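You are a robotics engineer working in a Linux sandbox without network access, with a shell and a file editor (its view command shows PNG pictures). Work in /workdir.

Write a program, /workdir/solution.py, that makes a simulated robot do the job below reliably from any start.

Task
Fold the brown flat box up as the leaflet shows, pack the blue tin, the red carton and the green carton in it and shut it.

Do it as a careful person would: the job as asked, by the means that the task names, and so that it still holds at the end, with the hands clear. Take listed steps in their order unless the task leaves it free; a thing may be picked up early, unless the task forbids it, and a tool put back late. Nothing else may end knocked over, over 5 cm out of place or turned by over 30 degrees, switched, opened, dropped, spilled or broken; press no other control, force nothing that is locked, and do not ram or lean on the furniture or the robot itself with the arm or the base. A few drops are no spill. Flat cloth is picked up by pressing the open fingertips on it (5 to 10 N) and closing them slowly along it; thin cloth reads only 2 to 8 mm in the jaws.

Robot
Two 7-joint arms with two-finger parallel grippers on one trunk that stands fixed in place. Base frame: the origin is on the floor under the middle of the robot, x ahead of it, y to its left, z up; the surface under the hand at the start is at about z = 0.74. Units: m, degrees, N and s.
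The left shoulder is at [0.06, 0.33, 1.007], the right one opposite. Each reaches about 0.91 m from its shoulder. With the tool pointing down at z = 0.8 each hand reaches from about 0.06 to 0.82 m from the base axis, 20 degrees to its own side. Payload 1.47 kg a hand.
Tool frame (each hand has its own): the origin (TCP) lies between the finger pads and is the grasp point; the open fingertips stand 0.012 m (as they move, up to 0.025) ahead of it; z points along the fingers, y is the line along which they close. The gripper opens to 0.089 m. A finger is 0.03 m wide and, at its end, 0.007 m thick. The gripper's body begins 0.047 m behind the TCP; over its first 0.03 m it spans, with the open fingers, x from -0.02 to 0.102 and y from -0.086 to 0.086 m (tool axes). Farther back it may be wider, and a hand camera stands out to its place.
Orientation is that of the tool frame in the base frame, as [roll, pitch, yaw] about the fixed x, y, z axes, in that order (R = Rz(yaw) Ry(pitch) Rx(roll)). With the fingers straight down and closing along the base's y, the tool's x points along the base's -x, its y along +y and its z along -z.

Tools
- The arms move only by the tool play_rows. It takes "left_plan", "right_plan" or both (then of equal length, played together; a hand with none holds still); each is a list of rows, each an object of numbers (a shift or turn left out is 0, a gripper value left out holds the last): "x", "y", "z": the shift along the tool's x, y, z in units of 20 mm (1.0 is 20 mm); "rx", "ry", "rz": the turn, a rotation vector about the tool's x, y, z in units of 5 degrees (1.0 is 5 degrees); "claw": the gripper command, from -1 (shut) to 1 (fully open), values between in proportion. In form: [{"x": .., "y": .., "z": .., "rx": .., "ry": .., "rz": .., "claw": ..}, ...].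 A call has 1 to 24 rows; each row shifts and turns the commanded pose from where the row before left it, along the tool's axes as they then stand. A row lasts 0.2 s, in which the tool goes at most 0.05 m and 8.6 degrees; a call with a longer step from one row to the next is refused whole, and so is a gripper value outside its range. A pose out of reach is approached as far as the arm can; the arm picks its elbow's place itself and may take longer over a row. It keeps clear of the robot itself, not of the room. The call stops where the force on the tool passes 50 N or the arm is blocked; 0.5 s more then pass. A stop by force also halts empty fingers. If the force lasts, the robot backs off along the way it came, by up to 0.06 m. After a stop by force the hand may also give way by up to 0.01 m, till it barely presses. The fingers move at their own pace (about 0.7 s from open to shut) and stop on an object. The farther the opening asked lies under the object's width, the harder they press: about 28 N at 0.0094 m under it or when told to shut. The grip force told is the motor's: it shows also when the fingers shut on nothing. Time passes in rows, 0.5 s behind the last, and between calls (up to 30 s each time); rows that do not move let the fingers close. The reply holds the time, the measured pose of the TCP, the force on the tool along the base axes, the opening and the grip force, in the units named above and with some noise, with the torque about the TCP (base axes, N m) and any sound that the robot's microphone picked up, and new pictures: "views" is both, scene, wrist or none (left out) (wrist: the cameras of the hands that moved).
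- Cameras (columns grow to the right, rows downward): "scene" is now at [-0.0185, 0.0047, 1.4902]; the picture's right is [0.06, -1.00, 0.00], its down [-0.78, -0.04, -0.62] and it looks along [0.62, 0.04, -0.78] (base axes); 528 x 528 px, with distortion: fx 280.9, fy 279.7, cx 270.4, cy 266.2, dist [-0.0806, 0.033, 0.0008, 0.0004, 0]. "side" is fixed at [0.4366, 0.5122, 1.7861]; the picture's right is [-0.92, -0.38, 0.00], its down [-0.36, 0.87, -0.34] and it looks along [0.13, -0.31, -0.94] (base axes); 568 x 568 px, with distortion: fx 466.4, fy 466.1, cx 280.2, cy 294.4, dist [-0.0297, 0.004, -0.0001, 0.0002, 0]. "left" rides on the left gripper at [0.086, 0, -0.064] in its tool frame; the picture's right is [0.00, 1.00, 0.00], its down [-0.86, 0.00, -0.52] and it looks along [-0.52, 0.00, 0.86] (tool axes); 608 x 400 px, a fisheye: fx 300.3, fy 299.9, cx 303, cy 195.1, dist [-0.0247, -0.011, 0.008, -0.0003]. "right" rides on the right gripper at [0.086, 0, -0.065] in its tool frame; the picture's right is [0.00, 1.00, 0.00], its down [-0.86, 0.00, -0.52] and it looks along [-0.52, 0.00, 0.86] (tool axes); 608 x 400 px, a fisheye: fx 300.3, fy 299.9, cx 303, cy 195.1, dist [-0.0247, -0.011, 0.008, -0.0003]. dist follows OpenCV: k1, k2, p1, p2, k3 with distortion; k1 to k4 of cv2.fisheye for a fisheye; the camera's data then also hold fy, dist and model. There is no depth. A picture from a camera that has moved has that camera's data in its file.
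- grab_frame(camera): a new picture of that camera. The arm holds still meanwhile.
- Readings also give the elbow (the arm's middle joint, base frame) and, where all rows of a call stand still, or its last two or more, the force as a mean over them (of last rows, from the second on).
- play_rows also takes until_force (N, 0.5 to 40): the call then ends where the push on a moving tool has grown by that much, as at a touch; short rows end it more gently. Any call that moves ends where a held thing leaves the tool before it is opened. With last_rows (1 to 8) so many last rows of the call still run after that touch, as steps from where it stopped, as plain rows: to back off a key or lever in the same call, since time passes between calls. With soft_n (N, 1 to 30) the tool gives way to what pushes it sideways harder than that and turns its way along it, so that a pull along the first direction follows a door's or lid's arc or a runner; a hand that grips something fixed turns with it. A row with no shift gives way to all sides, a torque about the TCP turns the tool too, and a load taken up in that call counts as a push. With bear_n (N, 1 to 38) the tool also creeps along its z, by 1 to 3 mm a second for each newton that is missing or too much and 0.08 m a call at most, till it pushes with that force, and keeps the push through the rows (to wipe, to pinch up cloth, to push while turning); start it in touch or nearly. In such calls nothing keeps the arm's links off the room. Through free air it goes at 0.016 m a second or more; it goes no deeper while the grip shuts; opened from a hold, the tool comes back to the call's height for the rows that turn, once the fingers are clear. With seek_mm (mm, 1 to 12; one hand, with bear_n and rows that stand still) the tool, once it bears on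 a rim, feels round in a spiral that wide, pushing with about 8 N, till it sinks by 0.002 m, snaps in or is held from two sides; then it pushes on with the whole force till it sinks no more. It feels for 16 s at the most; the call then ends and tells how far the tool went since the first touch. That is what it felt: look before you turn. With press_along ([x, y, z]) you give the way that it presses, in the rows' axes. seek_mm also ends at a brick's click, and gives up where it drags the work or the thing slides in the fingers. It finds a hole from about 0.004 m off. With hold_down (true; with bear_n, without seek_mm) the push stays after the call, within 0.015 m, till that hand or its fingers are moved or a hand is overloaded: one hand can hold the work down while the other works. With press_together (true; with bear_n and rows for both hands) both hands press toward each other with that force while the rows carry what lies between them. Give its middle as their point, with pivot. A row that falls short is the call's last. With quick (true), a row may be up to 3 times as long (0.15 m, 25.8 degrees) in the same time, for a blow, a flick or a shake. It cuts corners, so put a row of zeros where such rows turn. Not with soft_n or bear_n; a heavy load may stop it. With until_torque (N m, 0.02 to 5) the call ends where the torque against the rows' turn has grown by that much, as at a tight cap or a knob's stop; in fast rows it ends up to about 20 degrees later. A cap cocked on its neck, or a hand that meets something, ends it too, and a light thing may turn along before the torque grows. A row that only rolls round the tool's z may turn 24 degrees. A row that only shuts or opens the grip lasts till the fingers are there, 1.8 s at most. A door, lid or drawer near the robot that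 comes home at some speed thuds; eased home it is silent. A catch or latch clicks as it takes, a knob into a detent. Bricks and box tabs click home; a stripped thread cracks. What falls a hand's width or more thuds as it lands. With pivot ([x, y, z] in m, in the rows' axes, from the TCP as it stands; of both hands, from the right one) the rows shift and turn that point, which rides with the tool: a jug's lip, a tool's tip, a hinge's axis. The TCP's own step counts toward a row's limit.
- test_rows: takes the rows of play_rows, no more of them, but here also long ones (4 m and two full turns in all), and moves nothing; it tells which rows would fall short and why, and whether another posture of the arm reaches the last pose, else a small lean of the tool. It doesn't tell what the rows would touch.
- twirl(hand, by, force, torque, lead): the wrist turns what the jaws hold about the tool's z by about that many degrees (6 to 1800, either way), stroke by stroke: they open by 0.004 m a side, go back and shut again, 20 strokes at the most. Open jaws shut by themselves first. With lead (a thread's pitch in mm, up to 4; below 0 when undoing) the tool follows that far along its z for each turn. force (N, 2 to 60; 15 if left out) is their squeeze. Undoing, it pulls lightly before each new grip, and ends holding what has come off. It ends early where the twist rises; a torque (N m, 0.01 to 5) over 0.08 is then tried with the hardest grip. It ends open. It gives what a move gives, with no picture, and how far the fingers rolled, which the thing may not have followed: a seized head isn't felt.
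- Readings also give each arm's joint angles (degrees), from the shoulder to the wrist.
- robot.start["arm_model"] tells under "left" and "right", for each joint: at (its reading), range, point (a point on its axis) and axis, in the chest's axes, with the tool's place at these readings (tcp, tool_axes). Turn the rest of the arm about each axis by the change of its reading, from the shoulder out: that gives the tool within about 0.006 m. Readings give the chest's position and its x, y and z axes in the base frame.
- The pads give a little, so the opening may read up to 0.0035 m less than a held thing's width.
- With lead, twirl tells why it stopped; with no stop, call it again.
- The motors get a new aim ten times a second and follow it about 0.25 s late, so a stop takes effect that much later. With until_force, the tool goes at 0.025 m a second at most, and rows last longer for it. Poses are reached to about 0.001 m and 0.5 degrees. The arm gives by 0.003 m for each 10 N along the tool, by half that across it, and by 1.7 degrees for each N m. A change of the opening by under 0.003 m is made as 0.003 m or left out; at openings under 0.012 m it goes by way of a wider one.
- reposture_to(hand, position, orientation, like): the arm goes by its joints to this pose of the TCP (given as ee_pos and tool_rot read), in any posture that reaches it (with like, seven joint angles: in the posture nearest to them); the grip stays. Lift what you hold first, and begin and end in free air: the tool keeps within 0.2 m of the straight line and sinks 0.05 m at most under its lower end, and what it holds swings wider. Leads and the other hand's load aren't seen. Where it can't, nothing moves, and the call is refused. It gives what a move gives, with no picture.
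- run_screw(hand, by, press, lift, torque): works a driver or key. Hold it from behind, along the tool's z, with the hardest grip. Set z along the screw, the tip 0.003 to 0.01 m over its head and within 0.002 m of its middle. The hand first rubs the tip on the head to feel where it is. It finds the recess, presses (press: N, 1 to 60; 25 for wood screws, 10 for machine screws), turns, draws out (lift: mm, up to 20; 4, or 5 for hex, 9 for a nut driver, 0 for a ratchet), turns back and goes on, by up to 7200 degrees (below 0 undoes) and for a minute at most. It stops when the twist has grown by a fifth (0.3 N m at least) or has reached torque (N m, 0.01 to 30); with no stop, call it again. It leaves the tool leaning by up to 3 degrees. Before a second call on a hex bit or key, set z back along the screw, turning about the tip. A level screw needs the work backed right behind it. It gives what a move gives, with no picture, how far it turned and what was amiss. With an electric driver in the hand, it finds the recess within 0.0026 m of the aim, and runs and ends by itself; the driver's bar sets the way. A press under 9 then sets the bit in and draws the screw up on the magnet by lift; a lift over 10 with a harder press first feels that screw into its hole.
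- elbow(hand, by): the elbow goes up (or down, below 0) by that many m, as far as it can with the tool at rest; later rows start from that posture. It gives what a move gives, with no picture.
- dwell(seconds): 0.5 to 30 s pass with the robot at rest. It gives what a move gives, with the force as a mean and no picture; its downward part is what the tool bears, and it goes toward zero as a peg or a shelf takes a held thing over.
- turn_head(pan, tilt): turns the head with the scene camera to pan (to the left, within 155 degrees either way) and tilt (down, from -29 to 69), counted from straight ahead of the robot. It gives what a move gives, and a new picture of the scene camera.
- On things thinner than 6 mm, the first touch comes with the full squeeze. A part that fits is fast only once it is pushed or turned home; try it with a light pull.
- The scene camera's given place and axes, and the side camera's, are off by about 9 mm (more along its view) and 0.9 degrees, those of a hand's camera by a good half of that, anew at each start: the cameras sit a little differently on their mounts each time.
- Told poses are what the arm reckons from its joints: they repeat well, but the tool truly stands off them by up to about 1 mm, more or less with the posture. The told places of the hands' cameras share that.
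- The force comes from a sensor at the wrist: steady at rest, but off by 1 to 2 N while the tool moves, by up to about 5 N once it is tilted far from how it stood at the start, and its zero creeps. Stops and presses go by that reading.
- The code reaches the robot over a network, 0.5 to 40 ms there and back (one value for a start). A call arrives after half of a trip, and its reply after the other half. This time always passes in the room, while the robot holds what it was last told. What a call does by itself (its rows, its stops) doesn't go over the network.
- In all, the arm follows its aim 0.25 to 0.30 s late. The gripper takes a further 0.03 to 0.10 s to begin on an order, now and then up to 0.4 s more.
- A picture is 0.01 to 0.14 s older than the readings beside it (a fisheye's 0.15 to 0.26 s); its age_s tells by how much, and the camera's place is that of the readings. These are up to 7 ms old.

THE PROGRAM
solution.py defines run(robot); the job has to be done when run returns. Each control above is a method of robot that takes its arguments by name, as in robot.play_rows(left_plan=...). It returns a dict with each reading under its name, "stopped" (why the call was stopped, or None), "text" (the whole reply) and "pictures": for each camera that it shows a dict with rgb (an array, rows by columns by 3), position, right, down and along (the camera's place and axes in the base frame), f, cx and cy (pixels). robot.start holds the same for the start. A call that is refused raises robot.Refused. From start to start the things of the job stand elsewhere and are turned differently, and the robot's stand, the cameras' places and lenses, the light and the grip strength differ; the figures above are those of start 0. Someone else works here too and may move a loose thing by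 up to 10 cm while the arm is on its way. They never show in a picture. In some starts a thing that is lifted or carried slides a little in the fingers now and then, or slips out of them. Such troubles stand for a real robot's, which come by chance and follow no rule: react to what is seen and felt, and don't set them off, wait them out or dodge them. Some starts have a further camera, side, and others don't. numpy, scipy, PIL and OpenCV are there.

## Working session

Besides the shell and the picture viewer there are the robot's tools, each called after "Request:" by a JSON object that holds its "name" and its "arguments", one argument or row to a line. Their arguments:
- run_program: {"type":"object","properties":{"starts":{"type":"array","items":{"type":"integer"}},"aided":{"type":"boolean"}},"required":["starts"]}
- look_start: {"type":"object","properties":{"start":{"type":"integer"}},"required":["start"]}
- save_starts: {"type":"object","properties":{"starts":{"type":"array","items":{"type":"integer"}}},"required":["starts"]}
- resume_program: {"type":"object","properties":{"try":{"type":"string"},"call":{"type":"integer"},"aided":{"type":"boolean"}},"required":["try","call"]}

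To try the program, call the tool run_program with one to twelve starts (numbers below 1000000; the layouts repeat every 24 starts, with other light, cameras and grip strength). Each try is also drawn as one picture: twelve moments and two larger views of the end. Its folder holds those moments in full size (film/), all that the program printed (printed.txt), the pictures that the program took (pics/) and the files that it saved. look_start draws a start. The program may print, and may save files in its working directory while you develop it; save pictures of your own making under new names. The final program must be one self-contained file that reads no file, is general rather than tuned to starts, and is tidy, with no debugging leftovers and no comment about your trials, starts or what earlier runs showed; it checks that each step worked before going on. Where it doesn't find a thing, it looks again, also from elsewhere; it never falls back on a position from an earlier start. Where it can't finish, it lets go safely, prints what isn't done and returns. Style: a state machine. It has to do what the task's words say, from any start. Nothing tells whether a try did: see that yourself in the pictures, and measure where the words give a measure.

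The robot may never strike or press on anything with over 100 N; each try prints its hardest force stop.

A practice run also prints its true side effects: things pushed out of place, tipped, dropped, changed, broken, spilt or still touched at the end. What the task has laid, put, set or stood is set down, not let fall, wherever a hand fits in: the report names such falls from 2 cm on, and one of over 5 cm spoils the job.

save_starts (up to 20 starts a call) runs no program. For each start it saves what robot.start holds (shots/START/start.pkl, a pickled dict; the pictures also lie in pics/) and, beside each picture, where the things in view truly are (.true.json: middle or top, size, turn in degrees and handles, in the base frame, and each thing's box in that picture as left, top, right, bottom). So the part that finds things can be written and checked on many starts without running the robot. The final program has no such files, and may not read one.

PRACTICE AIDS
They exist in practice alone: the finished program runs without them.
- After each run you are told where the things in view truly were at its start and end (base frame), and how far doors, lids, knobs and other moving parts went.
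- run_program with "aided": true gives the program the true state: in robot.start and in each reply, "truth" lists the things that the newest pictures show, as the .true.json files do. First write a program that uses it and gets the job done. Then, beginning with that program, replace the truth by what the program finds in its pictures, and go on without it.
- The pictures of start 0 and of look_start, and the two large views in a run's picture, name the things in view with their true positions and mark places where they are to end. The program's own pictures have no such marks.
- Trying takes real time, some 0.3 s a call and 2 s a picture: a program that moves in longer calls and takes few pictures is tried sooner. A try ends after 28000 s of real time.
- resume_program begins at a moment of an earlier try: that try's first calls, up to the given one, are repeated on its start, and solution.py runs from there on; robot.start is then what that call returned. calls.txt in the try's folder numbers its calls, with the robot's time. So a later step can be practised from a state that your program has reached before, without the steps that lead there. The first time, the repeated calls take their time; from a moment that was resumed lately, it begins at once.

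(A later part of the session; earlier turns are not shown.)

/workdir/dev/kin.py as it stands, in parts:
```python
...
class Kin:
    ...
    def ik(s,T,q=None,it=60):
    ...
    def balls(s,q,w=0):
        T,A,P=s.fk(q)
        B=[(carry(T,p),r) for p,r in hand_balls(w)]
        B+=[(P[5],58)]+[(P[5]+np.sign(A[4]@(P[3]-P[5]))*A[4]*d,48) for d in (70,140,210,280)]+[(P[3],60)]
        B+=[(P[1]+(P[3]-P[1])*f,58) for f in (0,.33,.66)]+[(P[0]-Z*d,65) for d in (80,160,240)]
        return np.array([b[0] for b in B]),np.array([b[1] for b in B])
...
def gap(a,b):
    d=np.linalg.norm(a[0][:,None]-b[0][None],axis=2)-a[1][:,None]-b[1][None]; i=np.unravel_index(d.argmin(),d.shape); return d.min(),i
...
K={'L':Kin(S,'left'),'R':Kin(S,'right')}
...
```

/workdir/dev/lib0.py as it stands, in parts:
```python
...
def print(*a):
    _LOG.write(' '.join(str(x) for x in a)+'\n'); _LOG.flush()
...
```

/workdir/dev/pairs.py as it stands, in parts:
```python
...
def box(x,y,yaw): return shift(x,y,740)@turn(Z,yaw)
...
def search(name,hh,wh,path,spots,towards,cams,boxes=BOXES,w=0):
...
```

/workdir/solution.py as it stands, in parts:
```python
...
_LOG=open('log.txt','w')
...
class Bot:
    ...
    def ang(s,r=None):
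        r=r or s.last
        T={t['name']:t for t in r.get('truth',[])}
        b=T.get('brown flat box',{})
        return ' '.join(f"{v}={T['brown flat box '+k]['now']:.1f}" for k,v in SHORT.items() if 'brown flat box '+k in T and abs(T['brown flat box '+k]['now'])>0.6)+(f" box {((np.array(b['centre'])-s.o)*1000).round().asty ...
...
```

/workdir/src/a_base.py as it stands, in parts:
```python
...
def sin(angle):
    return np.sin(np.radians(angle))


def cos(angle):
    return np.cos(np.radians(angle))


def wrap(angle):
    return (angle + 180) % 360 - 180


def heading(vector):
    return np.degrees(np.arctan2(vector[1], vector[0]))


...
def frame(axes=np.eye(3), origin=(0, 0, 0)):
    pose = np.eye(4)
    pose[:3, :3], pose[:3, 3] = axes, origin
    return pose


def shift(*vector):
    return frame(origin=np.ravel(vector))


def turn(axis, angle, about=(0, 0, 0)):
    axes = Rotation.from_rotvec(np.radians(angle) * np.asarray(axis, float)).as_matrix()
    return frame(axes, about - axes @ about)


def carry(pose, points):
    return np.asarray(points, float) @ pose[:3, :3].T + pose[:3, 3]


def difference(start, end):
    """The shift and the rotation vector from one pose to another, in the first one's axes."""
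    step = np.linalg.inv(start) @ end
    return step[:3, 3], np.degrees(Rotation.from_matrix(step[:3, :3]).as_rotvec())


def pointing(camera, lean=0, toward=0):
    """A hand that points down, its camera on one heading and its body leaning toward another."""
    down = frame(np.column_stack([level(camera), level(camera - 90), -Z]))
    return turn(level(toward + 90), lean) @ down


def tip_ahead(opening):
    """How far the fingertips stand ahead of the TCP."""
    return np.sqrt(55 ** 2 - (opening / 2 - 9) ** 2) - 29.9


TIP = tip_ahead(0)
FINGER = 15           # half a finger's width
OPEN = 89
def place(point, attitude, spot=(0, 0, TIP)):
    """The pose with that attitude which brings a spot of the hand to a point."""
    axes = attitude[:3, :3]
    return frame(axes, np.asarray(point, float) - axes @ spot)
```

```bash
cd /workdir && cat > src/b_motion.py <<'E'

# ------------------------------------------------------------------ motion

class Trouble(Exception):
    """A step did not go as it should."""


class Hand:
    """One arm: its readings, the pose that it was last sent to, and its moves."""

    def __init__(self, body, side):
        self.body, self.side = body, side
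        chest = np.array(body.reading["chest position"])
        self.shoulder = 1000 * (chest + body.reading["arm_model"][side]["point"][0])
        self.aim = self.pose

    def read(self, name):
        return self.body.reading[f"{self.side}_{name}"]

    @property
    def pose(self):
        axes = Rotation.from_euler("xyz", self.read("tool_rot"), degrees=True).as_matrix()
        return frame(axes, 1000 * np.array(self.read("ee_pos")))

    @property
    def force(self):
        return np.array(self.read("contact_force"))

    @property
    def opening(self):
        return 1000 * self.read("grip_width")

    def rows(self, path, step, spin):
        rows, last = [], self.aim
        for goal in path:
            move, twist = difference(last, goal)
            count = max(1, int(np.ceil(max(np.linalg.norm(move) / step,
                                           np.linalg.norm(twist) / spin))))
            back = Rotation.from_rotvec(-np.radians(twist) / count).as_matrix()
            for _ in range(count):
                values = np.r_[move / count / 20, twist / count / 5]
                rows.append(dict(zip(("x", "y", "z", "rx", "ry", "rz"), values.tolist())))
                move = back @ move
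            last = goal
        return rows

    def move(self, path, step=45, spin=8.4, opening=None, **options):
        """Goes through the poses, by at most a step and a spin a row. True if a force ended it."""
        rows = self.rows(path, step, spin)
        if opening is not None:
            rows[0]["claw"] = float(np.clip(2 * opening / OPEN - 1, -1, 1))
        for first in range(0, len(rows), 24):
            stopped = self.body.call("play_rows", **{f"{self.side}_plan": rows[first:first + 24]},
                                     **options)["stopped"]
            if stopped:
                self.aim = self.pose
                if "until_force" in options:
                    return True
                raise Trouble(f"the {self.side} hand was stopped: {stopped}")
        self.aim = path[-1]
        move, twist = difference(self.pose, self.aim)
        slack = np.linalg.norm(self.force)
        if np.linalg.norm(move) > 8 + slack or np.linalg.norm(twist) > 3 + slack / 5:
            self.aim = self.pose
            raise Trouble(f"the {self.side} hand fell short of a pose")
        return False

    def grip(self, opening):
        self.move([self.aim], opening=opening)

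    def settle(self, goal):
        """Takes out what is left between the free hand and its goal."""
        self.aim = self.pose
        self.move([goal], step=10)

    def split(self, pose):
        """A pose's lean as a rotation vector, and its camera's heading counted from the arm's."""
        tilt = np.cross(-Z, pose[:3, 2])
        tilt *= np.arctan2(np.linalg.norm(tilt), -pose[2, 2]) / max(np.linalg.norm(tilt), 1e-9)
        camera = heading(Rotation.from_rotvec(-tilt).apply(pose[:3, 0]))
        return tilt, camera, wrap(camera - heading(pose[:3, 3] - 240 * pose[:3, 2] - self.shoulder))

    def way(self, start, goal):
        """Poses from one to another that turn the wrist the way in which it doesn't wind up."""
        (tilt0, camera0, wrist0), (tilt1, camera1, wrist1) = self.split(start), self.split(goal)
        joint = self.read("joint angles")[6] * (1 if self.side == "left" else -1)
        if abs(joint) > 100:
            wrist0 = joint + wrap(wrist0 - joint)
        roll = wrist1 - wrist0 + wrap(camera1 - camera0 - wrist1 + wrist0)
        count = int(np.ceil(max(np.linalg.norm(goal[:3, 3] - start[:3, 3]) / 42, 1,
                                np.hypot(roll, np.degrees(np.linalg.norm(tilt1 - tilt0))) / 7.8)))
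        path = []
        for part in np.arange(1, count + 1) / count:
            lean = Rotation.from_rotvec(tilt0 + part * (tilt1 - tilt0)).as_matrix()
            path.append(frame(lean @ pointing(camera0 + part * roll)[:3, :3],
                              start[:3, 3] + part * (goal[:3, 3] - start[:3, 3])))
        return path

    def travel(self, goal, height, via=(), opening=None):
        """Up to a height, across by way of some points, and down to the goal."""
        self.aim = self.pose
        start, over = (shift(0, 0, max(0, height - pose[2, 3])) @ pose for pose in (self.aim, goal))
        path = self.way(start, over)
        if len(via):
            corners = np.array([start[:3, 3], *via, over[:3, 3]])
            run = np.r_[0, np.cumsum(np.linalg.norm(np.diff(corners, axis=0), axis=1))]
            for pose, along in zip(path, np.linspace(0, run[-1], len(path) + 1)[1:]):
                pose[:3, 3] = [np.interp(along, run, axis) for axis in corners.T]
        self.move([start, *path, goal], opening=opening)


class Body:
    """The robot: its two hands and its latest readings."""

    def __init__(self, robot):
        self.robot = robot
        self.reading = dict(robot.start)
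        self.left, self.right = Hand(self, "left"), Hand(self, "right")

    def call(self, name, **arguments):
        reply = getattr(self.robot, name)(**arguments)
        self.reading.update(reply)
        return reply

    def wait(self, seconds):
        self.call("dwell", seconds=seconds)

E
cat > dev/debug.py <<'E'

# ---- development only
import time, sys
np.set_printoptions(precision=1, suppress=True, linewidth=220)
_T0=time.time(); _LOG=open('log.txt','w')
def log(*a):
    _LOG.write(' '.join(str(x) for x in a)+'\n'); _LOG.flush()
SHORT={'left side':'LS','right side':'RS','left front ear':'LFE','right front ear':'RFE','left back ear':'LBE','right back ear':'RBE','front wall':'FW','wall top':'WT','inner wall':'IW','back wall':'BW','lid':'LID','left lid wing':'LW','right lid wing':'RW','lid flap':'FL'}
class D: box=np.eye(4); T={}; ang={}; n=0
def true_box():
    T=D.T; P=[];Q=[]
    for k,p in (('left side',(-101.5,0)),('right side',(101.5,0)),('front wall',(0,-81.6)),('back wall',(0,81.6))):
        if 'brown flat box '+k in T: P.append(p); Q.append(np.array(T['brown flat box '+k]['pivot'][:2])*1000)
    b=T['brown flat box']; P.append((0,0)); Q.append(np.array(b['centre'][:2])*1000)
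    P=np.array(P,float);Q=np.array(Q); p=P-P.mean(0); q=Q-Q.mean(0)
    yaw=np.degrees(np.arctan2((p[:,0]*q[:,1]-p[:,1]*q[:,0]).sum(),(p*q).sum())) if len(P)>2 else b['yaw']
    R=turn(Z,yaw); return shift(*(Q.mean(0)-R[:2,:2]@P.mean(0)),740)@R
def note_truth(r):
    if 'truth' not in r: return ''
    D.T={t['name']:t for t in r['truth']}; out=''
    for k,v in SHORT.items():
        t=D.T.get('brown flat box '+k)
        if t and abs(t['now']-D.ang.get(v,0))>0.9: D.ang[v]=t['now']; out+=f" {v}={t['now']:.0f}"
    if 'brown flat box' in D.T:
        d=np.linalg.inv(D.box)@true_box(); b=D.T['brown flat box']
        out+=f" box{d[:2,3]} {heading(d[:,0]):.1f}"+(f" tilt{b['tilt']}" if b['tilt'] else '')+(f" z{b['centre'][2]}" if b['centre'][2]>.7425 else '')
    return out
_call=Body.call
def _logged(self,name,**a):
    r=_call(self,name,**a); D.n+=1
    s=f"{D.n} {sys._getframe(2).f_code.co_name[:6]}/{sys._getframe(3).f_code.co_name[:8]} t{self.reading['time']:.0f}"
    if name=='grab_frame': s+=' pic '+a['camera']
    else:
        I=np.linalg.inv(D.box)
        for h in (self.left,self.right):
            F=I[:3,:3]@h.force
            if h.side+'_plan' in a or np.linalg.norm(F)>2.5 or name=='dwell':
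                s+=f" {h.side[0].upper() if h.side+'_plan' in a else h.side[0]}{carry(I@h.pose,(0,0,tip_ahead(h.opening)))} F{F}"+(f" w{h.opening:.1f}" if h.opening>.8 else '')
    extra=[l for l in r['text'].split('\n') if l and not l.startswith(('time','left_','right_','chest','head','stopped')) and name!='grab_frame']
    log(s.replace('  ',' ').replace('[ ','['),(r.get('stopped') or '')[-50:],extra or '','|'+note_truth(r))
    return r
Body.call=_logged
E
cat > dev/e1.py <<'E'

HINGE_X, HINGE_Y, WALL = 101.5, 81.6, 48

class Job:
    def __init__(self, robot):
        self.body = Body(robot); self.L, self.R = self.body.left, self.body.right
        note_truth(robot.start); self.locate()
        self.table = 740
    def locate(self):
        self.box = D.box = true_box(); log('box', self.box[:3,3], heading(self.box[:,0]))
    def at(self, point, attitude, spot=(0, 0, TIP)):
        return self.box @ place(point, attitude, spot)
    def park(self, hand, point, camera):
        hand.travel(self.at(point, pointing(camera)), self.table + 130)
    def hold(self, hand, spot, attitude, force, brace=(0, 0)):
        hand.travel(self.at((*spot, 16), attitude), self.table + 130, opening=0)
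        if not hand.move([self.at((*spot, -4), attitude)], step=3, until_force=3):
            raise Trouble('no floor')
        want = self.box[:3, :3] @ (*brace, force)
        hand.move([shift(0, 0, -0.35 * force) @ hand.aim], step=5)
        for _ in range(3):
            error = hand.force - want
            if np.linalg.norm(error) < 1 + 0.06 * force: break
            hand.move([shift(error * (0.4, 0.4, 0.55)) @ hand.aim], step=5)
    def let_go(self, hand):
        hand.move([shift(0, 0, 1) @ hand.pose, shift(0, 0, 20) @ hand.pose], step=8)
    def fold_side(self, hand, s, y0, y1):
        att, spot = pointing(180), (FINGER * s, 0, TIP)
        def at(x, y, z): return self.at((s * x, y, z), att, spot)
        hand.travel(at(154, y0, 8), self.table + 110, opening=0)
        hand.settle(at(154, y0, 4)); hand.settle(at(153, y0, 0.9))
        pre = 13
        def arc(a): return at(HINGE_X + (WALL - pre) * cos(a), y0, 0.9 + WALL * sin(a) * (1 - pre / 96))
        hand.move([arc(0)], step=4)
        hand.move([arc(a) for a in range(4, 21, 4)])
        hand.move([arc(a) for a in range(25, 46, 5)])
        hand.move([at(103, y0, 36)], step=6)
        hand.move([at(103, y1, 36)], step=15)
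        def over(a): return at(HINGE_X + 38 * cos(a) + 1.5 * sin(a), y1, 1.5 + 38 * sin(a) - 1.5 * cos(a))
        hand.move([over(a) for a in (100, 110, 120, 128, 136)])
        self.body.wait(6)
        hand.move([over(a) for a in (120, 105, 90)] + [at(125, y1, 38)])
    def drag(self, hand, target):
        grip = place((-HINGE_X, 0, 20), pointing(90))
        hand.travel(self.box @ shift(-4, 0, 0) @ grip, self.table + 110, opening=45)
        hand.grip(0)
        self.locate()
        hand.move([target @ np.linalg.inv(self.box) @ hand.aim], step=15, spin=4)
        hand.grip(40)
        self.locate()
    def fold_ear(self, hand, s, e, camera):
        att = pointing(camera)
        def at(a):
            d = np.array([-s * sin(a), e * cos(a), 0]); n = np.array([s * cos(a), e * sin(a), 0])
            corner = np.array([np.sign(n[0]) * 11 * min(1, abs(n[0]) * 3), np.sign(n[1]) * 15 * min(1, abs(n[1]) * 3), 0])
            return self.at(np.array([s * 107, e * 78.2, 24]) + 33 * d + 1.5 * n + corner, att)
        hand.travel(self.at((s * 136, e * 108, 24), att), self.table + 110, opening=0)
        hand.move([at(a) for a in range(0, 91, 15)])
        hand.move([at(a) for a in (105, 120, 135, 147)])
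        self.body.wait(6)
        hand.move([at(a) for a in (130, 110, 90, 75)])
    def fold_front(self, hand):
        att, spot = pointing(-90), (-FINGER, 0, TIP)
        def at(y, z): return self.at((0, y, z), att, spot)
        hand.travel(at(-188, 8), self.table + 110, opening=0)
        hand.settle(at(-188, 4)); hand.settle(at(-187, 0.9))
        pre = 8
        def arc(a): return at(-HINGE_Y - (102 - pre) * cos(a), 0.9 + 102 * sin(a) * (1 - pre / 204))
        hand.move([arc(0)], step=4)
        hand.move([arc(a) for a in range(3, 22, 3)])
        hand.move([arc(a) for a in range(25, 46, 5)])
        hand.move([at(-110, 80)], step=8)
        hand.move([at(-80, 82)], step=8)
        att = pointing(0)
        hand.move([self.at((0, -93, 82), att)])
        w = 42
        edge = (0, -(w / 2 + 7), tip_ahead(w))
        def over(b): return self.at((0, -81.6 + 6.9 * sin(b / 2) + 30 * sin(b) - 1.5 * cos(b), 49.5 + 6.9 * cos(b / 2) + 30 * cos(b) + 1.5 * sin(b)), att, edge)
        hand.move([over(0)], step=6, opening=w)
        hand.move([over(b) for b in (15, 30, 45)])
        hand.move([over(b) for b in (60, 75, 90)])
        def down(z): return self.at((0, -65, z), att, (0, 0, tip_ahead(w)))
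        hand.move([down(52), down(35)], step=5)
        hand.move([down(10)], step=5)
        self.body.call('grab_frame', camera='left'); self.body.call('grab_frame', camera='right')
        self.let_go(self.L)
        hand.grip(0)
        self.body.call('grab_frame', camera='left')

def run(robot):
    j = Job(robot); L, R = j.L, j.R
    try:
        j.hold(L, (30, 15), pointing(-45, 25, 45), 33, (4, 0))
        j.fold_side(R, -1, 10, -35)
        j.let_go(L); j.park(L, (60, 220, 130), 0)
        j.drag(R, shift(440, 210, 740) @ turn(Z, 4))
        j.hold(R, (-30, -15), pointing(100, 25, 205), 33, (-4, 0))
        j.fold_side(L, 1, -5, 25)
        j.locate()
        j.fold_ear(L, 1, -1, 90); j.fold_ear(L, 1, 1, 90)
        j.park(L, (120, 160, 130), 90)
        j.let_go(R); j.park(R, (-140, -120, 130), 90)
        j.locate()
        j.hold(L, (40, 0), pointing(-90, 25, -10), 14)
        j.fold_ear(R, -1, 1, 90); j.fold_ear(R, -1, -1, 90)
        j.park(R, (-60, -200, 130), 0)
        j.let_go(L); j.locate()
        j.hold(L, (0, 45), pointing(0, 25, 90), 28, (0, 3))
        j.fold_front(R)
        j.park(L, (0, 220, 130), 0)
    except Trouble as e:
        log('TROUBLE', e, L.read('joint angles'), R.read('joint angles'))
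    log(D.ang, round(time.time() - _T0))
E
cat src/a_base.py src/b_motion.py dev/debug.py dev/e1.py > solution.py && python3 -c "import solution" && rm -f log.txt
```

```text
(no output)
```

Request:
{"name": "run_program", "arguments": {
  "starts": [16],
  "aided": true
}}

```text
start 16: the program ran to its end; ended at 131 s after 62 calls; force stops 0; side effects: parcel is still touched; picture: runs/012_start16/film.png
truly, at the start (base frame, m): brown flat box middle [0.449, 0.211, 0.741], turned 0.0 degrees; blue tin middle [0.43, -0.228, 0.755], turned -11.0 degrees; brown flat box inside top [0.449, 0.213, 0.743], turned 0.0 degrees; red carton middle [0.449, -0.146, 0.756], turned -16.0 degrees; green carton middle [0.467, -0.07, 0.755], turned -16.0 degrees; goods board middle [0.448, -0.152, 0.743], turned -13.0 degrees; brown flat box left side middle [0.323, 0.211, 0.741], turned to 0.0 degrees (shut 90.0, open 0.0); brown flat box front wall middle [0.449, 0.105, 0.741], turned to -0.0 degrees (shut 90.0, open 0.0); brown flat box back wall middle [0.449, 0.317, 0.741], turned to -0.0 degrees (shut 90.0, open 0.0); brown flat box wall top middle [0.449, 0.078, 0.741], turned to -0.0 degrees (shut 90.0, open 0.0); brown flat box left front ear middle [0.323, 0.104, 0.741], turned to -0.0 degrees (shut 90.0, open 0.0); brown flat box left back ear middle [0.324, 0.316, 0.741], turned to 0.0 degrees (shut 90.0, open 0.0); brown flat box inner wall middle [0.449, 0.051, 0.741], turned to 0.0 degrees (shut 90.0, open 0.0); brown flat box right side middle [0.575, 0.211, 0.741], turned to 0.0 degrees (shut 90.0, open 0.0); brown flat box right front ear middle [0.574, 0.103, 0.741], turned to -0.0 degrees (shut 90.0, open 0.0); brown flat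 box right back ear middle [0.574, 0.316, 0.741], turned to 0.0 degrees (shut 90.0, open 0.0)
truly, at the end (base frame, m): brown flat box middle [0.44, 0.213, 0.741], turned 0.0 degrees; blue tin middle [0.43, -0.228, 0.755], turned -11.0 degrees; brown flat box inside top [0.44, 0.215, 0.743], turned 0.0 degrees; red carton middle [0.449, -0.146, 0.756], turned -16.0 degrees; green carton middle [0.467, -0.07, 0.755], turned -16.0 degrees; brown flat box right side middle [0.549, 0.213, 0.764], turned to 71.3 degrees (shut 90.0, open 0.0); brown flat box right front ear middle [0.521, 0.13, 0.774], turned to 81.4 degrees (shut 90.0, open 0.0); brown flat box right back ear middle [0.524, 0.295, 0.773], turned to 80.7 degrees (shut 90.0, open 0.0); brown flat box front wall middle [0.439, 0.108, 0.742], turned to 0.0 degrees (shut 90.0, open 0.0); brown flat box back wall middle [0.44, 0.319, 0.741], turned to 0.0 degrees (shut 90.0, open 0.0); brown flat box left side middle [0.317, 0.214, 0.754], turned to 31.6 degrees (shut 90.0, open 0.0); brown flat box left front ear middle [0.317, 0.107, 0.754], turned to -0.0 degrees (shut 90.0, open 0.0); brown flat box wall top middle [0.439, 0.08, 0.742], turned to -0.0 degrees (shut 90.0, open 0.0); brown flat box inner wall middle [0.438, 0.053, 0.742], turned to -0.0 degrees (shut 90.0, open 0.0); brown flat box left back ear middle [0.318, 0.319, 0.754], turned to 0.1 degrees (shut 90.0, open 0.0); brown flat box lid middle [0.441, 0.42, 0.742], turned to -0.0 degrees (shut 90.0, open 0.0)
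truly, parts that move: brown flat box left side turns from 90 (shut) to 0 (open) degrees: 0 at the start, 0 to 88 on the way, 31.6 at the end; brown flat box front wall turns from 90 (shut) to 0 (open) degrees: -0 at the start, -0 to -0 on the way, 0 at the end; brown flat box back wall turns from 90 (shut) to 0 (open) degrees: -0 at the start, -0 to 0.2 on the way, 0 at the end; brown flat box wall top turns from 90 (shut) to 0 (open) degrees: -0 at the start, -0 to -0 on the way, -0 at the end; brown flat box left front ear turns from 90 (shut) to 0 (open) degrees: -0 at the start, -0 to -0 on the way, -0 at the end; brown flat box left back ear turns from 90 (shut) to 0 (open) degrees: 0 at the start, 0 to 0.1 on the way, 0.1 at the end; brown flat box inner wall turns from 90 (shut) to 0 (open) degrees: 0 at the start, 0 to 0 on the way, -0 at the end; brown flat box right side turns from 90 (shut) to 0 (open) degrees: 0 at the start, 0 to 134 on the way, 71.3 at the end
```

```bash
cd /workdir && ./L
```

```text
## /workdir/runs/012_start16
box [448.8 211.  740. ] 0.0
1 travel/hold t6 L[29.4 15. 15.1] F[-0.2 -0.1 -0.1]  ["left joints allow a turn about the tool's z of: [120.0, -260.0]"] | box[0. 0.] 0.0
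2 hold/run t7 L[29.4 14.7 4.9] F[-0.1 0.1 1.1] es on the row's line, as far along as the tool got ["left joints allow a turn about the tool's z of: [120.0, -260.0]"] | box[0. 0.] 0.0
3 hold/run t8 L[29.7 14.4 3.5] F[-9.3 1.5 24.2]  ["left joints allow a turn about the tool's z of: [120.0, -260.0]"] | box[0. 0.] 0.0
4 hold/run t10 L[29.6 14.4 3.4] F[-5.1 -0.4 32. ]  ["left joints allow a turn about the tool's z of: [120.0, -260.0]"] | box[0. 0.] 0.0
5 hold/run t10 L[29.6 14.4 3.5] F[2.5 -1.1 28.8]  ["left joints allow a turn about the tool's z of: [120.0, -260.0]"] | box[0. 0.] 0.0
6 hold/run t11 L[29.6 14.4 3.4] F[0.  0.6 35.2]  ["left joints allow a turn about the tool's z of: [120.0, -260.0]"] | box[0. 0.] 0.0
7 travel/fold_sid t15 l[29.6 14.4 3.4] F[-0.1 0.7 35.5] R[-168.7  10.6  7.4] F[0.  0. -0.2]  ["right joints allow a turn about the tool's z of: [320.0, -90.0]"] | box[0. 0.] 0.0
8 settle/fold_sid t16 l[29.6 14.4 3.4] F[-0.3 0.6 35.9] R[-169.2  9.6  4.7] F[0.1 0. -0.1]  ["right joints allow a turn about the tool's z of: [320.0, -90.0]"] | box[0. 0.] 0.0
9 settle/fold_sid t16 l[29.6 14.4 3.4] F[-0.1 0.6 35.5] R[-168.  10.2  0.9] F[-0.3 -0.1 0.6]  ["right joints allow a turn about the tool's z of: [320.0, -90.0]"] | box[0. 0.] 0.0
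10 fold_s/run t18 l[29.8 14.4 3.3] F[0.5 0.8 34.7] R[-163.9  10.4  1. ] F[-15.1 -5.6  5.3]  ["right joints allow a turn about the tool's z of: [320.0, -90.0]"] | box[0. 0.] 0.0
11 fold_s/run t20 l[30. 14.5 3.3] F[0.8 0.7 34.8] R[-162.5  10.4  11.2] F[-14.4 -2.3 -1.5]  ["right joints allow a turn about the tool's z of: [320.0, -90.0]"] | LS=12 box[0.4 0.2] 0.0
12 fold_s/run t21 l[30.2 14.5 3.4] F[2.6 0.6 33.7] R[-154.8  10.6  29.3] F[-15.8 -5.9  5.2]  ["right joints allow a turn about the tool's z of: [320.0, -90.0]"] | LS=36 box[0.6 0.4] -0.3
13 fold_s/run t22 l[31. 15.1 3.4] F[3.8 1.3 32.9] R[-117.1  12.4  49.3] F[-4.9 -8.2 20.1]  ["right joints allow a turn about the tool's z of: [320.0, -80.0]"] | LS=88 box[1.6 0.6] -0.3
14 fold_s/run t24 l[31. 15.1 3.4] F[3.1 1. 34. ] R[-117.3 -34.6  36. ] F[-0.1 0.  0. ]  ["right joints allow a turn about the tool's z of: [330.0, -90.0]"] | LS=40 box[1.6 0.6] -0.3
15 fold_s/run t25 l[31. 15.1 3.4] F[2.9 0.9 34.2] R[-89.2 -34.8 28.8] F[-0.1 0.3 0. ]  ["right joints allow a turn about the tool's z of: [330.0, -80.0]"] | box[1.6 0.6] -0.3
16 fold_s/run t32 l[31. 15.1 3.4] F[3.  0.8 33.8] r[-89.5 -34.6 28.7] F[-0.1 0.1 0. ]   | box[1.4 0.6] -0.4
17 fold_s/run t33 l[31. 15.1 3.4] F[3.1 0.9 33.8] R[-139.6 -34.8  38.4] F[0.  0. -0.1]  ["right joints allow a turn about the tool's z of: [320.0, -90.0]"] | box[1.4 0.6] -0.4
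18 let_go/run t35 L[31.2 15.4 23.3] F[-0.1 -0.1 0. ]  ["left joints allow a turn about the tool's z of: [120.0, -250.0]"] | box[1.4 0.6] -0.4
19 travel/park t38 L[59.4 220.1 129.7] F[-0.4 -0.1 0. ]  ["left joints allow a turn about the tool's z of: [160.0, -190.0]"] | box[1.3 0.5] -0.5
20 travel/drag t42 R[-105.2  0.4  21. ] F[0.3 -0.1 0.9] w45.1  ["right joints allow a turn about the tool's z of: [230.0, -170.0]"] | LS=27 box[1.3 0.5] -0.5
21 grip/drag t43 R[-105.5  0.2  19.8] F[-0.2 -0.1 -0.1]  ["right joints allow a turn about the tool's z of: [230.0, -170.0]"] | LS=31 box[1.3 0.5] -0.5
box [450.1 211.5 740. ] -0.5147478280449415
22 drag/run t44 R[-116.6 -11.4  19.6] F[-0.1 0.1 -0.1]  ["right joints allow a turn about the tool's z of: [240.0, -170.0]"] | box[-0. -0.] 0.0
23 grip/drag t45 R[-116.4 -11.6  20.3] F[0.6 0. 0.7] w39.9  ["right joints allow a turn about the tool's z of: [240.0, -170.0]"] | LS=28 box[-10.5  -1.6] -0.6
box [439.6 210.  740. ] -1.076927018941455
24 travel/hold t47 R[-30.8 -14.8 15.5] F[-0.2 -0. -0.4]  ["right joints allow a turn about the tool's z of: [250.0, -180.0]"] | LS=31 box[-0.2 -0. ] -0.0
25 hold/run t49 R[-30.7 -14.4  7. ] F[0. -0.1 0.5] es on the row's line, as far along as the tool got ["right joints allow a turn about the tool's z of: [250.0, -180.0]"] | box[-0.2 -0. ] -0.0
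26 hold/run t50 R[-29. -12.2  5.5] F[-3. -3.9 14.3]  ["right joints allow a turn about the tool's z of: [250.0, -180.0]"] | box[0.9 2. ] -0.0
27 hold/run t51 R[-28.9 -12.2  5.3] F[-7.2 -7.9 29.2]  ["right joints allow a turn about the tool's z of: [250.0, -190.0]"] | box[0.9 2.2] -0.0
28 hold/run t52 R[-28.9 -12.2  5.4] F[-5.3 -4.6 30.1]  ["right joints allow a turn about the tool's z of: [250.0, -190.0]"] | box[0.9 2.2] -0.0
29 hold/run t53 R[-29. -12.2  5.4] F[-3.4 -2.2 31.2]  ["right joints allow a turn about the tool's z of: [250.0, -190.0]"] | box[0.9 2.2] -0.0
30 travel/fold_sid t58 L[164.9  4.6 85.9] F[-0.1 -0.1 0.3] r[-29. -12.1  5.4] F[-3.4 -2. 31.2]  ["left joints allow a turn about the tool's z of: [20.0, -360.0]"] | box[0.9 2.2] -0.0
31 travel/fold_sid t59 L[168.8 -4.9  6.3] F[-0.  0.1 0.1] r[-29. -12.1  5.4] F[-3.1 -1.7 30.8]  ["left joints allow a turn about the tool's z of: [40.0, -320.0]"] | box[1.3 2.2] 0.1
32 settle/fold_sid t60 L[169.9 -5.2  5.2] F[0. 0. 0.3] r[-29. -12.1  5.4] F[-3. -1.6 30.8]  ["left joints allow a turn about the tool's z of: [40.0, -320.0]"] | box[1.3 2.2] 0.1
33 settle/fold_sid t62 L[167.3 -4.8  0.3] F[0.2 -0.6 1.6] r[-29. -12.1  5.4] F[-3.1 -1.8 31. ]  ["left joints allow a turn about the tool's z of: [40.0, -310.0]"] | box[1.3 2.2] 0.1
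34 fold_s/run t63 L[163.4 -1.9  5.4] F[19.8 0.7 -0.2] r[-31.2 -11.6  5.3] F[-6.2 -3.2 32.5]  ["left joints allow a turn about the tool's z of: [40.0, -310.0]"] | RS=6 box[-0.9  3. ] 0.5
35 fold_s/run t65 L[159.7 -2.  19.6] F[17.1 1.1 1.7] r[-31.3 -11.6  5.3] F[-6.4 -3.2 32.7]  ["left joints allow a turn about the tool's z of: [40.0, -330.0]"] | RS=23 box[-1.1  3. ] 0.6
36 fold_s/run t66 L[149.1 -2.1 35.4] F[11.7 1.6 5.5] r[-31.4 -11.5  5.3] F[-6.1 -2.8 32. ]  ["left joints allow a turn about the tool's z of: [40.0, -360.0]"] | RS=46 box[-1.1  3. ] 0.6
37 fold_s/run t68 L[118.1 -4.2 33.5] F[3.2 -0.3 -1.1] r[-31.3 -11.5  5.3] F[-6.1 -2.7 32. ]  ["left joints allow a turn about the tool's z of: [10.0, -360.0]"] | RS=89 box[-1.1  3. ] 0.6
38 fold_s/run t69 L[117.8 24.6 34.3] F[3.1 -1.4 -0.1] r[-31.3 -11.5  5.3] F[-6.2 -3. 32.5]  ["left joints allow a turn about the tool's z of: [40.0, -360.0]"] | box[-1.1  3. ] 0.6
39 fold_s/run t70 L[91.8 25.9 28.8] F[4.2 -0.3 1.3] r[-31.3 -11.5  5.3] F[-6. -2.7 32.1]  ["left joints allow a turn about the tool's z of: [10.0, -360.0]"] | RS=133 box[-1.1  3. ] 0.6
40 fold_s/run t77 l[91.3 26. 28.4] F[3.6 -0.2 1.2] r[-31.2 -11.5  5.3] F[-6. -2.7 32. ]   | RS=134 box[-1.1  3.2] 0.6
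41 fold_s/run t78 L[139.7 25.6 36.2] F[0.1 0. 0.3] r[-31.2 -11.4  5.3] F[-5.7 -2.4 31.7]  ["left joints allow a turn about the tool's z of: [40.0, -360.0]"] | RS=78 box[-1.1  3.2] 0.6
box [438.6 213.2 740. ] -0.48092763934280497
42 travel/fold_ear t84 L[137.7 -60.7 85.5] F[-0.3 0.2 0.1] r[-30.2 -14.2  5.3] F[-5.5 -2.2 31.7]  ["left joints allow a turn about the tool's z of: [190.0, -190.0]"] | box[0. 0.] 0.0
43 travel/fold_ear t88 L[136.1 -108.1  25.6] F[-0.1 0.1 0. ] r[-30.1 -14.2  5.3] F[-5.5 -2.1 31.7]  ["left joints allow a turn about the tool's z of: [320.0, -90.0]"] | box[0.2 0. ] -0.1
44 fold_e/run t91 L[74.2 -95.  24.6] F[0.2 -0.8 0.5] r[-30. -14.1  5.3] F[-5.4 -2. 31.8]  ["left joints allow a turn about the tool's z of: [330.0, -90.0]"] | RS=88 RFE=90 box[0.2 0. ] -0.1
45 fold_e/run t92 L[76.7 -66.5 24.7] F[-0.7 -0.3 0.2] r[-30. -14.1  5.3] F[-5.6 -2.3 31.9]  ["left joints allow a turn about the tool's z of: [330.0, -90.0]"] | RS=77 RFE=140 box[0.2 0. ] -0.1
46 fold_e/run t98 l[76.6 -66.9 24.9] F[-0.6 -0.2 0.3] r[-29.9 -14.1  5.3] F[-5.1 -1.7 31.4]   | box[0.6 0.2] 0.0
47 fold_e/run t100 L[84.1 -104.2  24.1] F[-0.1 -0.2 -0.1] r[-29.8 -14.1  5.3] F[-4.6 -1.2 30.6]  ["left joints allow a turn about the tool's z of: [330.0, -90.0]"] | RFE=82 box[0.6 0.2] 0.0
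48 travel/fold_ear t102 L[135.8 108.8 24.6] F[0.3 -0.2 0.4] r[-29.8 -14.1  5.3] F[-5.1 -1.7 31.6]  ["left joints allow a turn about the tool's z of: [300.0, -120.0]"] | box[0.8 0.2] 0.2
49 fold_e/run t104 L[73. 95.4 24.4] F[-0.  1.  0.3] r[-29.8 -14.1  5.3] F[-5.1 -1.6 31.5]  ["left joints allow a turn about the tool's z of: [270.0, -120.0]"] | RS=88 RBE=89 box[0.8 0.2] 0.2
50 fold_e/run t106 L[76.3 66.7 24.4] F[-0.5 0.2 0.4] r[-29.7 -14.  5.3] F[-4.8 -1.3 31.1]  ["left joints allow a turn about the tool's z of: [270.0, -120.0]"] | RS=76 RBE=139 box[0.8 0.2] 0.2
51 fold_e/run t112 l[76.5 67. 24.5] F[-0.4 0.5 0.4] r[-29.3 -14.  5.5] F[-4.6 -1.4 31.2]   | box[0.8 0.2] 0.2
52 fold_e/run t114 L[83.5 103.9 24.9] F[0. 0. 0.] r[-29.3 -14.  5.5] F[-4.7 -1.3 31.3]  ["left joints allow a turn about the tool's z of: [270.0, -120.0]"] | RBE=81 box[0.8 0.2] 0.2
53 travel/park t115 L[119.8 160.1 130.1] F[-0.2 0.1 0.2] r[-29.3 -14.  5.5] F[-4.6 -1.1 31.1]  ["left joints allow a turn about the tool's z of: [260.0, -120.0]"] | box[0.8 0.2] 0.2
54 let_go/run t117 R[-29.3 -13.9 25. ] F[-0.1 -0. -0.3]  ["right joints allow a turn about the tool's z of: [250.0, -180.0]"] | box[0.8 0.2] 0.2
55 travel/park t119 R[-140.8 -120.2 130.3] F[0.  0. -0.3]  ["right joints allow a turn about the tool's z of: [210.0, -140.0]"] | box[0.8 0.2] 0.2
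box [439.4 213.4 740. ] -0.3094134323194614
56 travel/hold t124 L[42.7  8.2 107.8] F[-0.3 -0.1 -0.2]  ["left joints allow a turn about the tool's z of: [100.0, -220.0]"] | box[-0.  0.] 0.0
57 travel/hold t126 L[39.2 1. 15.2] F[-0.3 -0.1 0. ]  ["left joints allow a turn about the tool's z of: [100.0, -100.0]"] | box[-0.  0.] 0.0
58 hold/run t127 L[39.3 1.  5.9] F[-0.2 -0.  1.2] es on the row's line, as far along as the tool got ["left joints allow a turn about the tool's z of: [100.0, -90.0]"] | RS=72 box[-0.  0.] 0.0
59 hold/run t128 L[39.4 0.8 4.7] F[-3.6 1.1 9.2]  ["left joints allow a turn about the tool's z of: [100.0, -80.0]"] | box[-0.  0.] 0.0
60 hold/run t129 L[39.4 0.8 4.3] F[-3.7 1.5 13.5]  ["left joints allow a turn about the tool's z of: [100.0, -80.0]"] | box[0.2 0. ] 0.0
61 hold/run t130 L[39.4 0.8 4.4] F[-0.7 0.1 12.8]  ["left joints allow a turn about the tool's z of: [100.0, -80.0]"] | box[0.2 0. ] 0.0
62 travel/fold_ear t131 l[39.4 0.8 4.4] F[-0.4 -0.1 12.3] R[-139.7 -47.4 115.8] F[-0.1 -0.2 -0.1]  ['right hand out of reach, approached as far as the arm can: row 3 (row 3: the arm would meet the other arm; short by 0.004 m and 0.0 degrees)', "right
TROUBLE the right hand fell short of a pose [32.6, 32.9, -20.3, 107.8, 13.4, 66.8, -85.6] [73.8, 21.0, -10.6, 104.8, 4.4, 54.8, -28.1]
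{'LS': 31.4, 'RS': 71.6, 'RFE': 81.6, 'RBE': 80.8} 311
```

```bash
cd /workdir/dev && cat > pairs3.py <<'E'
from pairs import *
a=K['L'].balls(np.radians([32.6, 32.9, -20.3, 107.8, 13.4, 66.8, -85.6])); b=K['R'].balls(np.radians([73.8, 21.0, -10.6, 104.8, 4.4, 54.8, -28.1]))
g,i=gap(a,b); print(g,i,a[0][i[0]],b[0][i[1]])
def ear2(s,e,A):
    out=[]
    for a in (0,60,100,145):
        d=np.array([-s*sin(a),e*cos(a),0]); n=np.array([s*cos(a),e*sin(a),0])
        out.append(place(np.array([s*107,e*78,24])+33*d+19*n,A))
    return out
T=[(20,205),(20,235),(20,270),(25,205),(25,235),(25,270)]
SP=[(-30,-15),(-20,-35),(0,-40),(10,-45),(-35,-35)]
for lean,tw in ((15,45),(20,20),(20,60),(25,60)):
    search(f'NB ear L {lean} {tw}','R','L',ear2(-1,1,pointing(90,lean,tw)),SP,T,(135,180,-45,0))
search('FF','R','L',ear2(1,-1,pointing(90)),SP,T,(135,180,-45,0))
search('NF ear R cam90','L','R',ear2(-1,-1,pointing(-90)),[(0,45),(20,35)],[(20,90),(25,90),(20,60)],(0,-30))
E
python3 pairs3.py
```

```text
11.555253049935786 (np.int64(15), np.int64(11)) [ 381.5  207.8 1177.9] [ 299.   168.  1129.6]
NB ear L 15 45 worker err 0.0 q [ 20.4 -16.4 -14.2 167.   12.5  38.9  86.6]
NB ear L 15 45 worker err 0.0 q [ 21.7  -2.4 -15.1 153.1  19.   39.1  85.9]
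NB ear L 15 45 worker err 0.0 q [ 23.2  11.9 -15.7 135.6  27.3  40.9  95.6]
    (88, (10, -45), 20, 235, -45, array([88., 88., 88.]), 61)
    (87, (10, -45), 20, 270, 180, array([87., 87., 87.]), 66)
    (87, (10, -45), 20, 270, 0, array([87., 87., 87.]), 66)
    (95, (10, -45), 25, 270, 180, array([95., 95., 95.]), 63)
    (95, (10, -45), 25, 270, 0, array([95., 95., 95.]), 63)
    (88, (0, -40), 25, 270, 180, array([88., 88., 88.]), 63)
NB ear L 20 20 worker err 0.0 q [ 22.7  -8.5 -14.6 159.   10.   47.3  90.7]
NB ear L 20 20 worker err 0.0 q [ 22.1   4.1 -15.  144.7  15.2  49.5  90.2]
NB ear L 20 20 worker err 0.0 q [ 21.5  17.9 -15.6 126.3  23.9  53.3  98.8]
    (78, (10, -45), 20, 235, -45, array([78., 78., 78.]), 61)
    (77, (10, -45), 20, 270, 180, array([77., 77., 77.]), 66)
    (77, (10, -45), 20, 270, 0, array([77., 77., 77.]), 66)
    (85, (10, -45), 25, 270, 180, array([85., 85., 85.]), 63)
    (85, (10, -45), 25, 270, 0, array([85., 85., 85.]), 63)
    (78, (0, -40), 25, 270, 180, array([78., 78., 78.]), 63)
NB ear L 20 60 worker err 0.0 q [ 15.6 -15.8 -13.9 167.4  22.1  39.6  74. ]
NB ear L 20 60 worker err 0.0 q [ 18.2  -2.3 -15.  153.8  28.8  39.7  74.1]
NB ear L 20 60 worker err 0.0 q [ 21.   10.9 -15.7 138.   37.7  39.5  84.5]
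    (98, (10, -45), 20, 235, -45, array([98., 98., 98.]), 61)
    (97, (10, -45), 20, 270, 180, array([97., 97., 97.]), 66)
    (97, (10, -45), 20, 270, 0, array([97., 97., 97.]), 66)
    (105, (10, -45), 25, 270, 180, array([105., 105., 105.]), 63)
    (105, (10, -45), 25, 270, 0, array([105., 105., 105.]), 63)
    (96, (0, -40), 25, 270, 180, array([96., 96., 96.]), 63)
NB ear L 25 60 worker err 0.0 q [ 12.6 -12.1 -14.1 164.5  27.   43.9  66.8]
NB ear L 25 60 worker err 0.0 q [ 15.    0.4 -14.9 151.3  33.2  44.6  67.8]
NB ear L 25 60 worker err 0.0 q [ 18.   12.4 -15.5 136.5  43.   43.7  78. ]
    (103, (10, -45), 20, 235, -45, array([103., 103., 103.]), 61)
    (102, (10, -45), 20, 270, 180, array([102., 102., 102.]), 66)
    (102, (10, -45), 20, 270, 0, array([102., 102., 102.]), 66)
    (107, (10, -45), 25, 270, 180, array([107., 107., 107.]), 63)
    (107, (10, -45), 25, 270, 0, array([107., 107., 107.]), 63)
    (99, (0, -40), 25, 270, 180, array([99., 99., 99.]), 63)
FF worker err 0.0 q [ 46.6   9.8 -18.8 139.5   6.   31.4 112.8]
FF worker err 0.0 q [ 40.2  21.4 -18.4 122.9  10.9  37.3 109.3]
FF worker err 0.0 q [ 31.3  39.1 -18.8  94.4  15.6  49.1 116.2]
    (7, (-35, -35), 20, 205, -45, array([7., 7., 7.]), 76)
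    (6, (-35, -35), 20, 235, 135, array([10.,  6., 13.]), 71)
    (6, (-35, -35), 20, 235, -45, array([9., 6., 9.]), 61)
    (28, (-35, -35), 25, 235, 135, array([32., 28., 35.]), 69)
    (17, (-20, -35), 25, 235, 135, array([21., 17., 24.]), 69)
    (15, (-30, -15), 25, 235, 135, array([18., 15., 21.]), 69)
NF ear R cam90 worker err 0.0 q [ 88.3  26.8 -25.4 116.2  17.3  40.6 142.1]
NF ear R cam90 worker err 0.0 q [ 74.1  31.9 -20.1 106.7  15.1  44.  130.8]
NF ear R cam90 worker err 0.0 q [ 57.6  43.8 -16.2  85.6  14.1  52.6 107.1]
    (69, (0, 45), 20, 60, -30, array([69., 72., 74.]), 66)
    (67, (20, 35), 20, 60, -30, array([67., 70., 75.]), 66)
    (58, (0, 45), 20, 90, 0, array([58., 61., 74.]), 66)
    (73, (0, 45), 25, 90, 0, array([73., 76., 82.]), 63)
    (73, (0, 45), 25, 90, -30, array([73., 76., 81.]), 81)
    (67, (20, 35), 25, 90, 0, array([67., 70., 81.]), 63)
```

```bash
cd /workdir/dev && cat > pairs4.py <<'E'
from pairs import *
def lidframe(b,l=0): return shift(0,81.6,1.5)@turn(X,b)@shift(0,48,0)@turn(X,l)
def wing(s,phi,al,camout,tau=35):
    w=s*X*cos(phi)+Z*sin(phi); z=-(Y*cos(tau)+w*sin(tau)); x=camout*(w*cos(tau)-Y*sin(tau))
    return lidframe(al)@place(s*97.2*X+32*w+112*Y,frame(np.column_stack([x,np.cross(z,x),z])))
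def flap(phi,al,cx):
    f=Y*cos(phi)+Z*sin(phi); x=cx*X
    return lidframe(al)@place(153*Y+16*f-45*x,frame(np.column_stack([x,np.cross(-f,x),-f])))
def trace(name,path,B,hold):
    qh,eh=K['R'].ik(B@hold); bh=K['R'].balls(qh); q=None; out=[];Q=[];g=1e9;em=0;xm=0
    for T in path:
        q,e=K['L'].ik(B@T,q); b=K['L'].balls(q); g=min(g,gap(bh,b)[0]); em=max(em,e); Q.append(np.degrees(q))
        xm=max(xm,(b[0][:,0]+b[1]-0.27*(b[0][:,2]-740)).max())
    Q=np.array(Q); print(f'{name:22s} gap {g:4.0f} err {em:3.0f}/{eh:.0f} xmax {xm:.0f} j4 {Q[:,3].max():.0f} j5 {Q[:,4].min():.0f}..{Q[:,4].max():.0f} j6 {Q[:,5].min():.0f}..{Q[:,5].max():.0f} j7 {Q[0,6]:.0f}..{Q[-1,6]:.0f} jump {np.abs(np.diff(Q,axis=0)).max():.0f}')
for B in (box(340,120,0),box(360,120,20),box(440,120,5),box(540,120,15)):
  print(B[:3,3],heading(B[:,0]))
  hold=place((0,-78,10),pointing(0))
  for al in (40,70):
    for s in (-1,1):
      for co in (1,-1): trace(f'wing {s} al{al} camout{co}',[wing(s,p,al,co) for p in range(0,136,15)],B,hold)
  for cx in (1,-1): trace(f'flap cx{cx}',[flap(p,max(12,40-p/2),cx) for p in range(0,145,12)],B,hold)
E
python3 pairs4.py
```

```text
[340. 120. 740.] 0.0
wing -1 al40 camout1   gap    2 err 115/0 xmax 347 j4 181 j5 30..57 j6 90..166 j7 92..175 jump 34
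wing -1 al40 camout-1  gap   37 err  55/0 xmax 326 j4 181 j5 16..47 j6 75..137 j7 -87..103 jump 38
wing 1 al40 camout1    gap  146 err   0/0 xmax 603 j4 169 j5 15..32 j6 20..107 j7 -45..-149 jump 16
wing 1 al40 camout-1   gap  219 err   0/0 xmax 603 j4 168 j5 15..33 j6 22..108 j7 134..22 jump 24
wing -1 al70 camout1   gap   41 err 176/0 xmax 368 j4 178 j5 -34..6 j6 168..170 j7 48..145 jump 28
wing -1 al70 camout-1  gap  -25 err 161/0 xmax 365 j4 178 j5 -34..44 j6 159..170 j7 -127..45 jump 101
wing 1 al70 camout1    gap   33 err   0/0 xmax 573 j4 160 j5 -41..21 j6 38..98 j7 -15..-79 jump 10
wing 1 al70 camout-1   gap   78 err   0/0 xmax 573 j4 160 j5 -41..24 j6 38..99 j7 162..101 jump 10
flap cx1               gap   17 err   0/0 xmax 381 j4 174 j5 -50..30 j6 39..83 j7 -59..78 jump 22
flap cx-1              gap   -7 err   0/0 xmax 399 j4 157 j5 -4..59 j6 34..81 j7 124..169 jump 59
[360. 120. 740.] 19.999999999999996
wing -1 al40 camout1   gap   17 err 138/0 xmax 329 j4 181 j5 -33..31 j6 138..170 j7 96..175 jump 25
wing -1 al40 camout-1  gap   17 err 133/0 xmax 328 j4 181 j5 -33..44 j6 81..168 j7 -83..113 jump 82
wing 1 al40 camout1    gap  146 err  41/0 xmax 512 j4 181 j5 1..36 j6 21..95 j7 -44..-117 jump 14
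wing 1 al40 camout-1   gap  219 err  39/0 xmax 477 j4 181 j5 5..36 j6 21..96 j7 136..57 jump 20
wing -1 al70 camout1   gap   33 err  11/0 xmax 324 j4 181 j5 -50..-3 j6 78..120 j7 -28..4 jump 16
wing -1 al70 camout-1  gap   78 err  23/0 xmax 298 j4 181 j5 -44..14 j6 75..112 j7 144..165 jump 19
wing 1 al70 camout1    gap   33 err   0/0 xmax 528 j4 159 j5 -41..25 j6 50..89 j7 -6..-58 jump 9
wing 1 al70 camout-1   gap   78 err   0/0 xmax 508 j4 159 j5 -40..26 j6 49..90 j7 172..121 jump 9
flap cx1               gap   17 err  56/0 xmax 338 j4 181 j5 -32..27 j6 60..83 j7 -49..79 jump 32
flap cx-1              gap   -3 err   0/0 xmax 398 j4 169 j5 24..59 j6 41..91 j7 131..175 jump 29
[440. 120. 740.] 5.0
wing -1 al40 camout1   gap   56 err 166/0 xmax 394 j4 181 j5 43..106 j6 80..178 j7 109..175 jump 60
wing -1 al40 camout-1  gap  205 err 171/0 xmax 400 j4 181 j5 -31..61 j6 58..105 j7 -70..109 jump 109
wing 1 al40 camout1    gap  146 err   0/0 xmax 669 j4 153 j5 21..48 j6 19..115 j7 -36..-166 jump 28
wing 1 al40 camout-1   gap  219 err   0/0 xmax 669 j4 152 j5 21..53 j6 21..116 j7 144..10 jump 31
wing -1 al70 camout1   gap   33 err 103/0 xmax 415 j4 181 j5 -48..1 j6 63..81 j7 -151..-27 jump 49
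wing -1 al70 camout-1  gap   78 err 102/0 xmax 403 j4 181 j5 -46..3 j6 61..81 j7 29..152 jump 48
wing 1 al70 camout1    gap   33 err   0/0 xmax 655 j4 145 j5 -35..26 j6 32..107 j7 -10..-83 jump 12
wing 1 al70 camout-1   gap   78 err   0/0 xmax 653 j4 145 j5 -36..36 j6 32..112 j7 164..98 jump 12
flap cx1               gap   17 err   0/0 xmax 466 j4 159 j5 -49..40 j6 36..78 j7 -54..71 jump 22
flap cx-1              gap   -6 err  48/0 xmax 486 j4 141 j5 -8..52 j6 37..79 j7 129..172 jump 59
[540. 120. 740.] 15.000000000000002
wing -1 al40 camout1   gap   56 err 337/0 xmax 514 j4 181 j5 -175..-134 j6 -74..49 j7 47..111 jump 72
wing -1 al40 camout-1  gap  221 err 594/0 xmax 534 j4 181 j5 -175..27 j6 -76..178 j7 175..-68 jump 304
wing 1 al40 camout1    gap  146 err   0/0 xmax 717 j4 141 j5 24..59 j6 17..117 j7 -22..-163 jump 34
wing 1 al40 camout-1   gap  219 err   0/0 xmax 696 j4 141 j5 24..59 j6 17..119 j7 156..17 jump 34
wing -1 al70 camout1   gap   30 err   0/0 xmax 508 j4 180 j5 -58..9 j6 14..84 j7 -97..-26 jump 19
wing -1 al70 camout-1  gap   69 err   0/0 xmax 486 j4 181 j5 -50..9 j6 12..84 j7 77..154 jump 21
wing 1 al70 camout1    gap   33 err  12/0 xmax 721 j4 128 j5 -29..11 j6 34..123 j7 13..-80 jump 20
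wing 1 al70 camout-1   gap  128 err 682/0 xmax 727 j4 20 j5 6..28 j6 121..168 j7 175..84 jump 19
flap cx1               gap   17 err   0/0 xmax 534 j4 149 j5 -39..51 j6 35..82 j7 -47..64 jump 22
flap cx-1              gap   -3 err   4/0 xmax 581 j4 130 j5 19..54 j6 41..85 j7 135..175 jump 46
```

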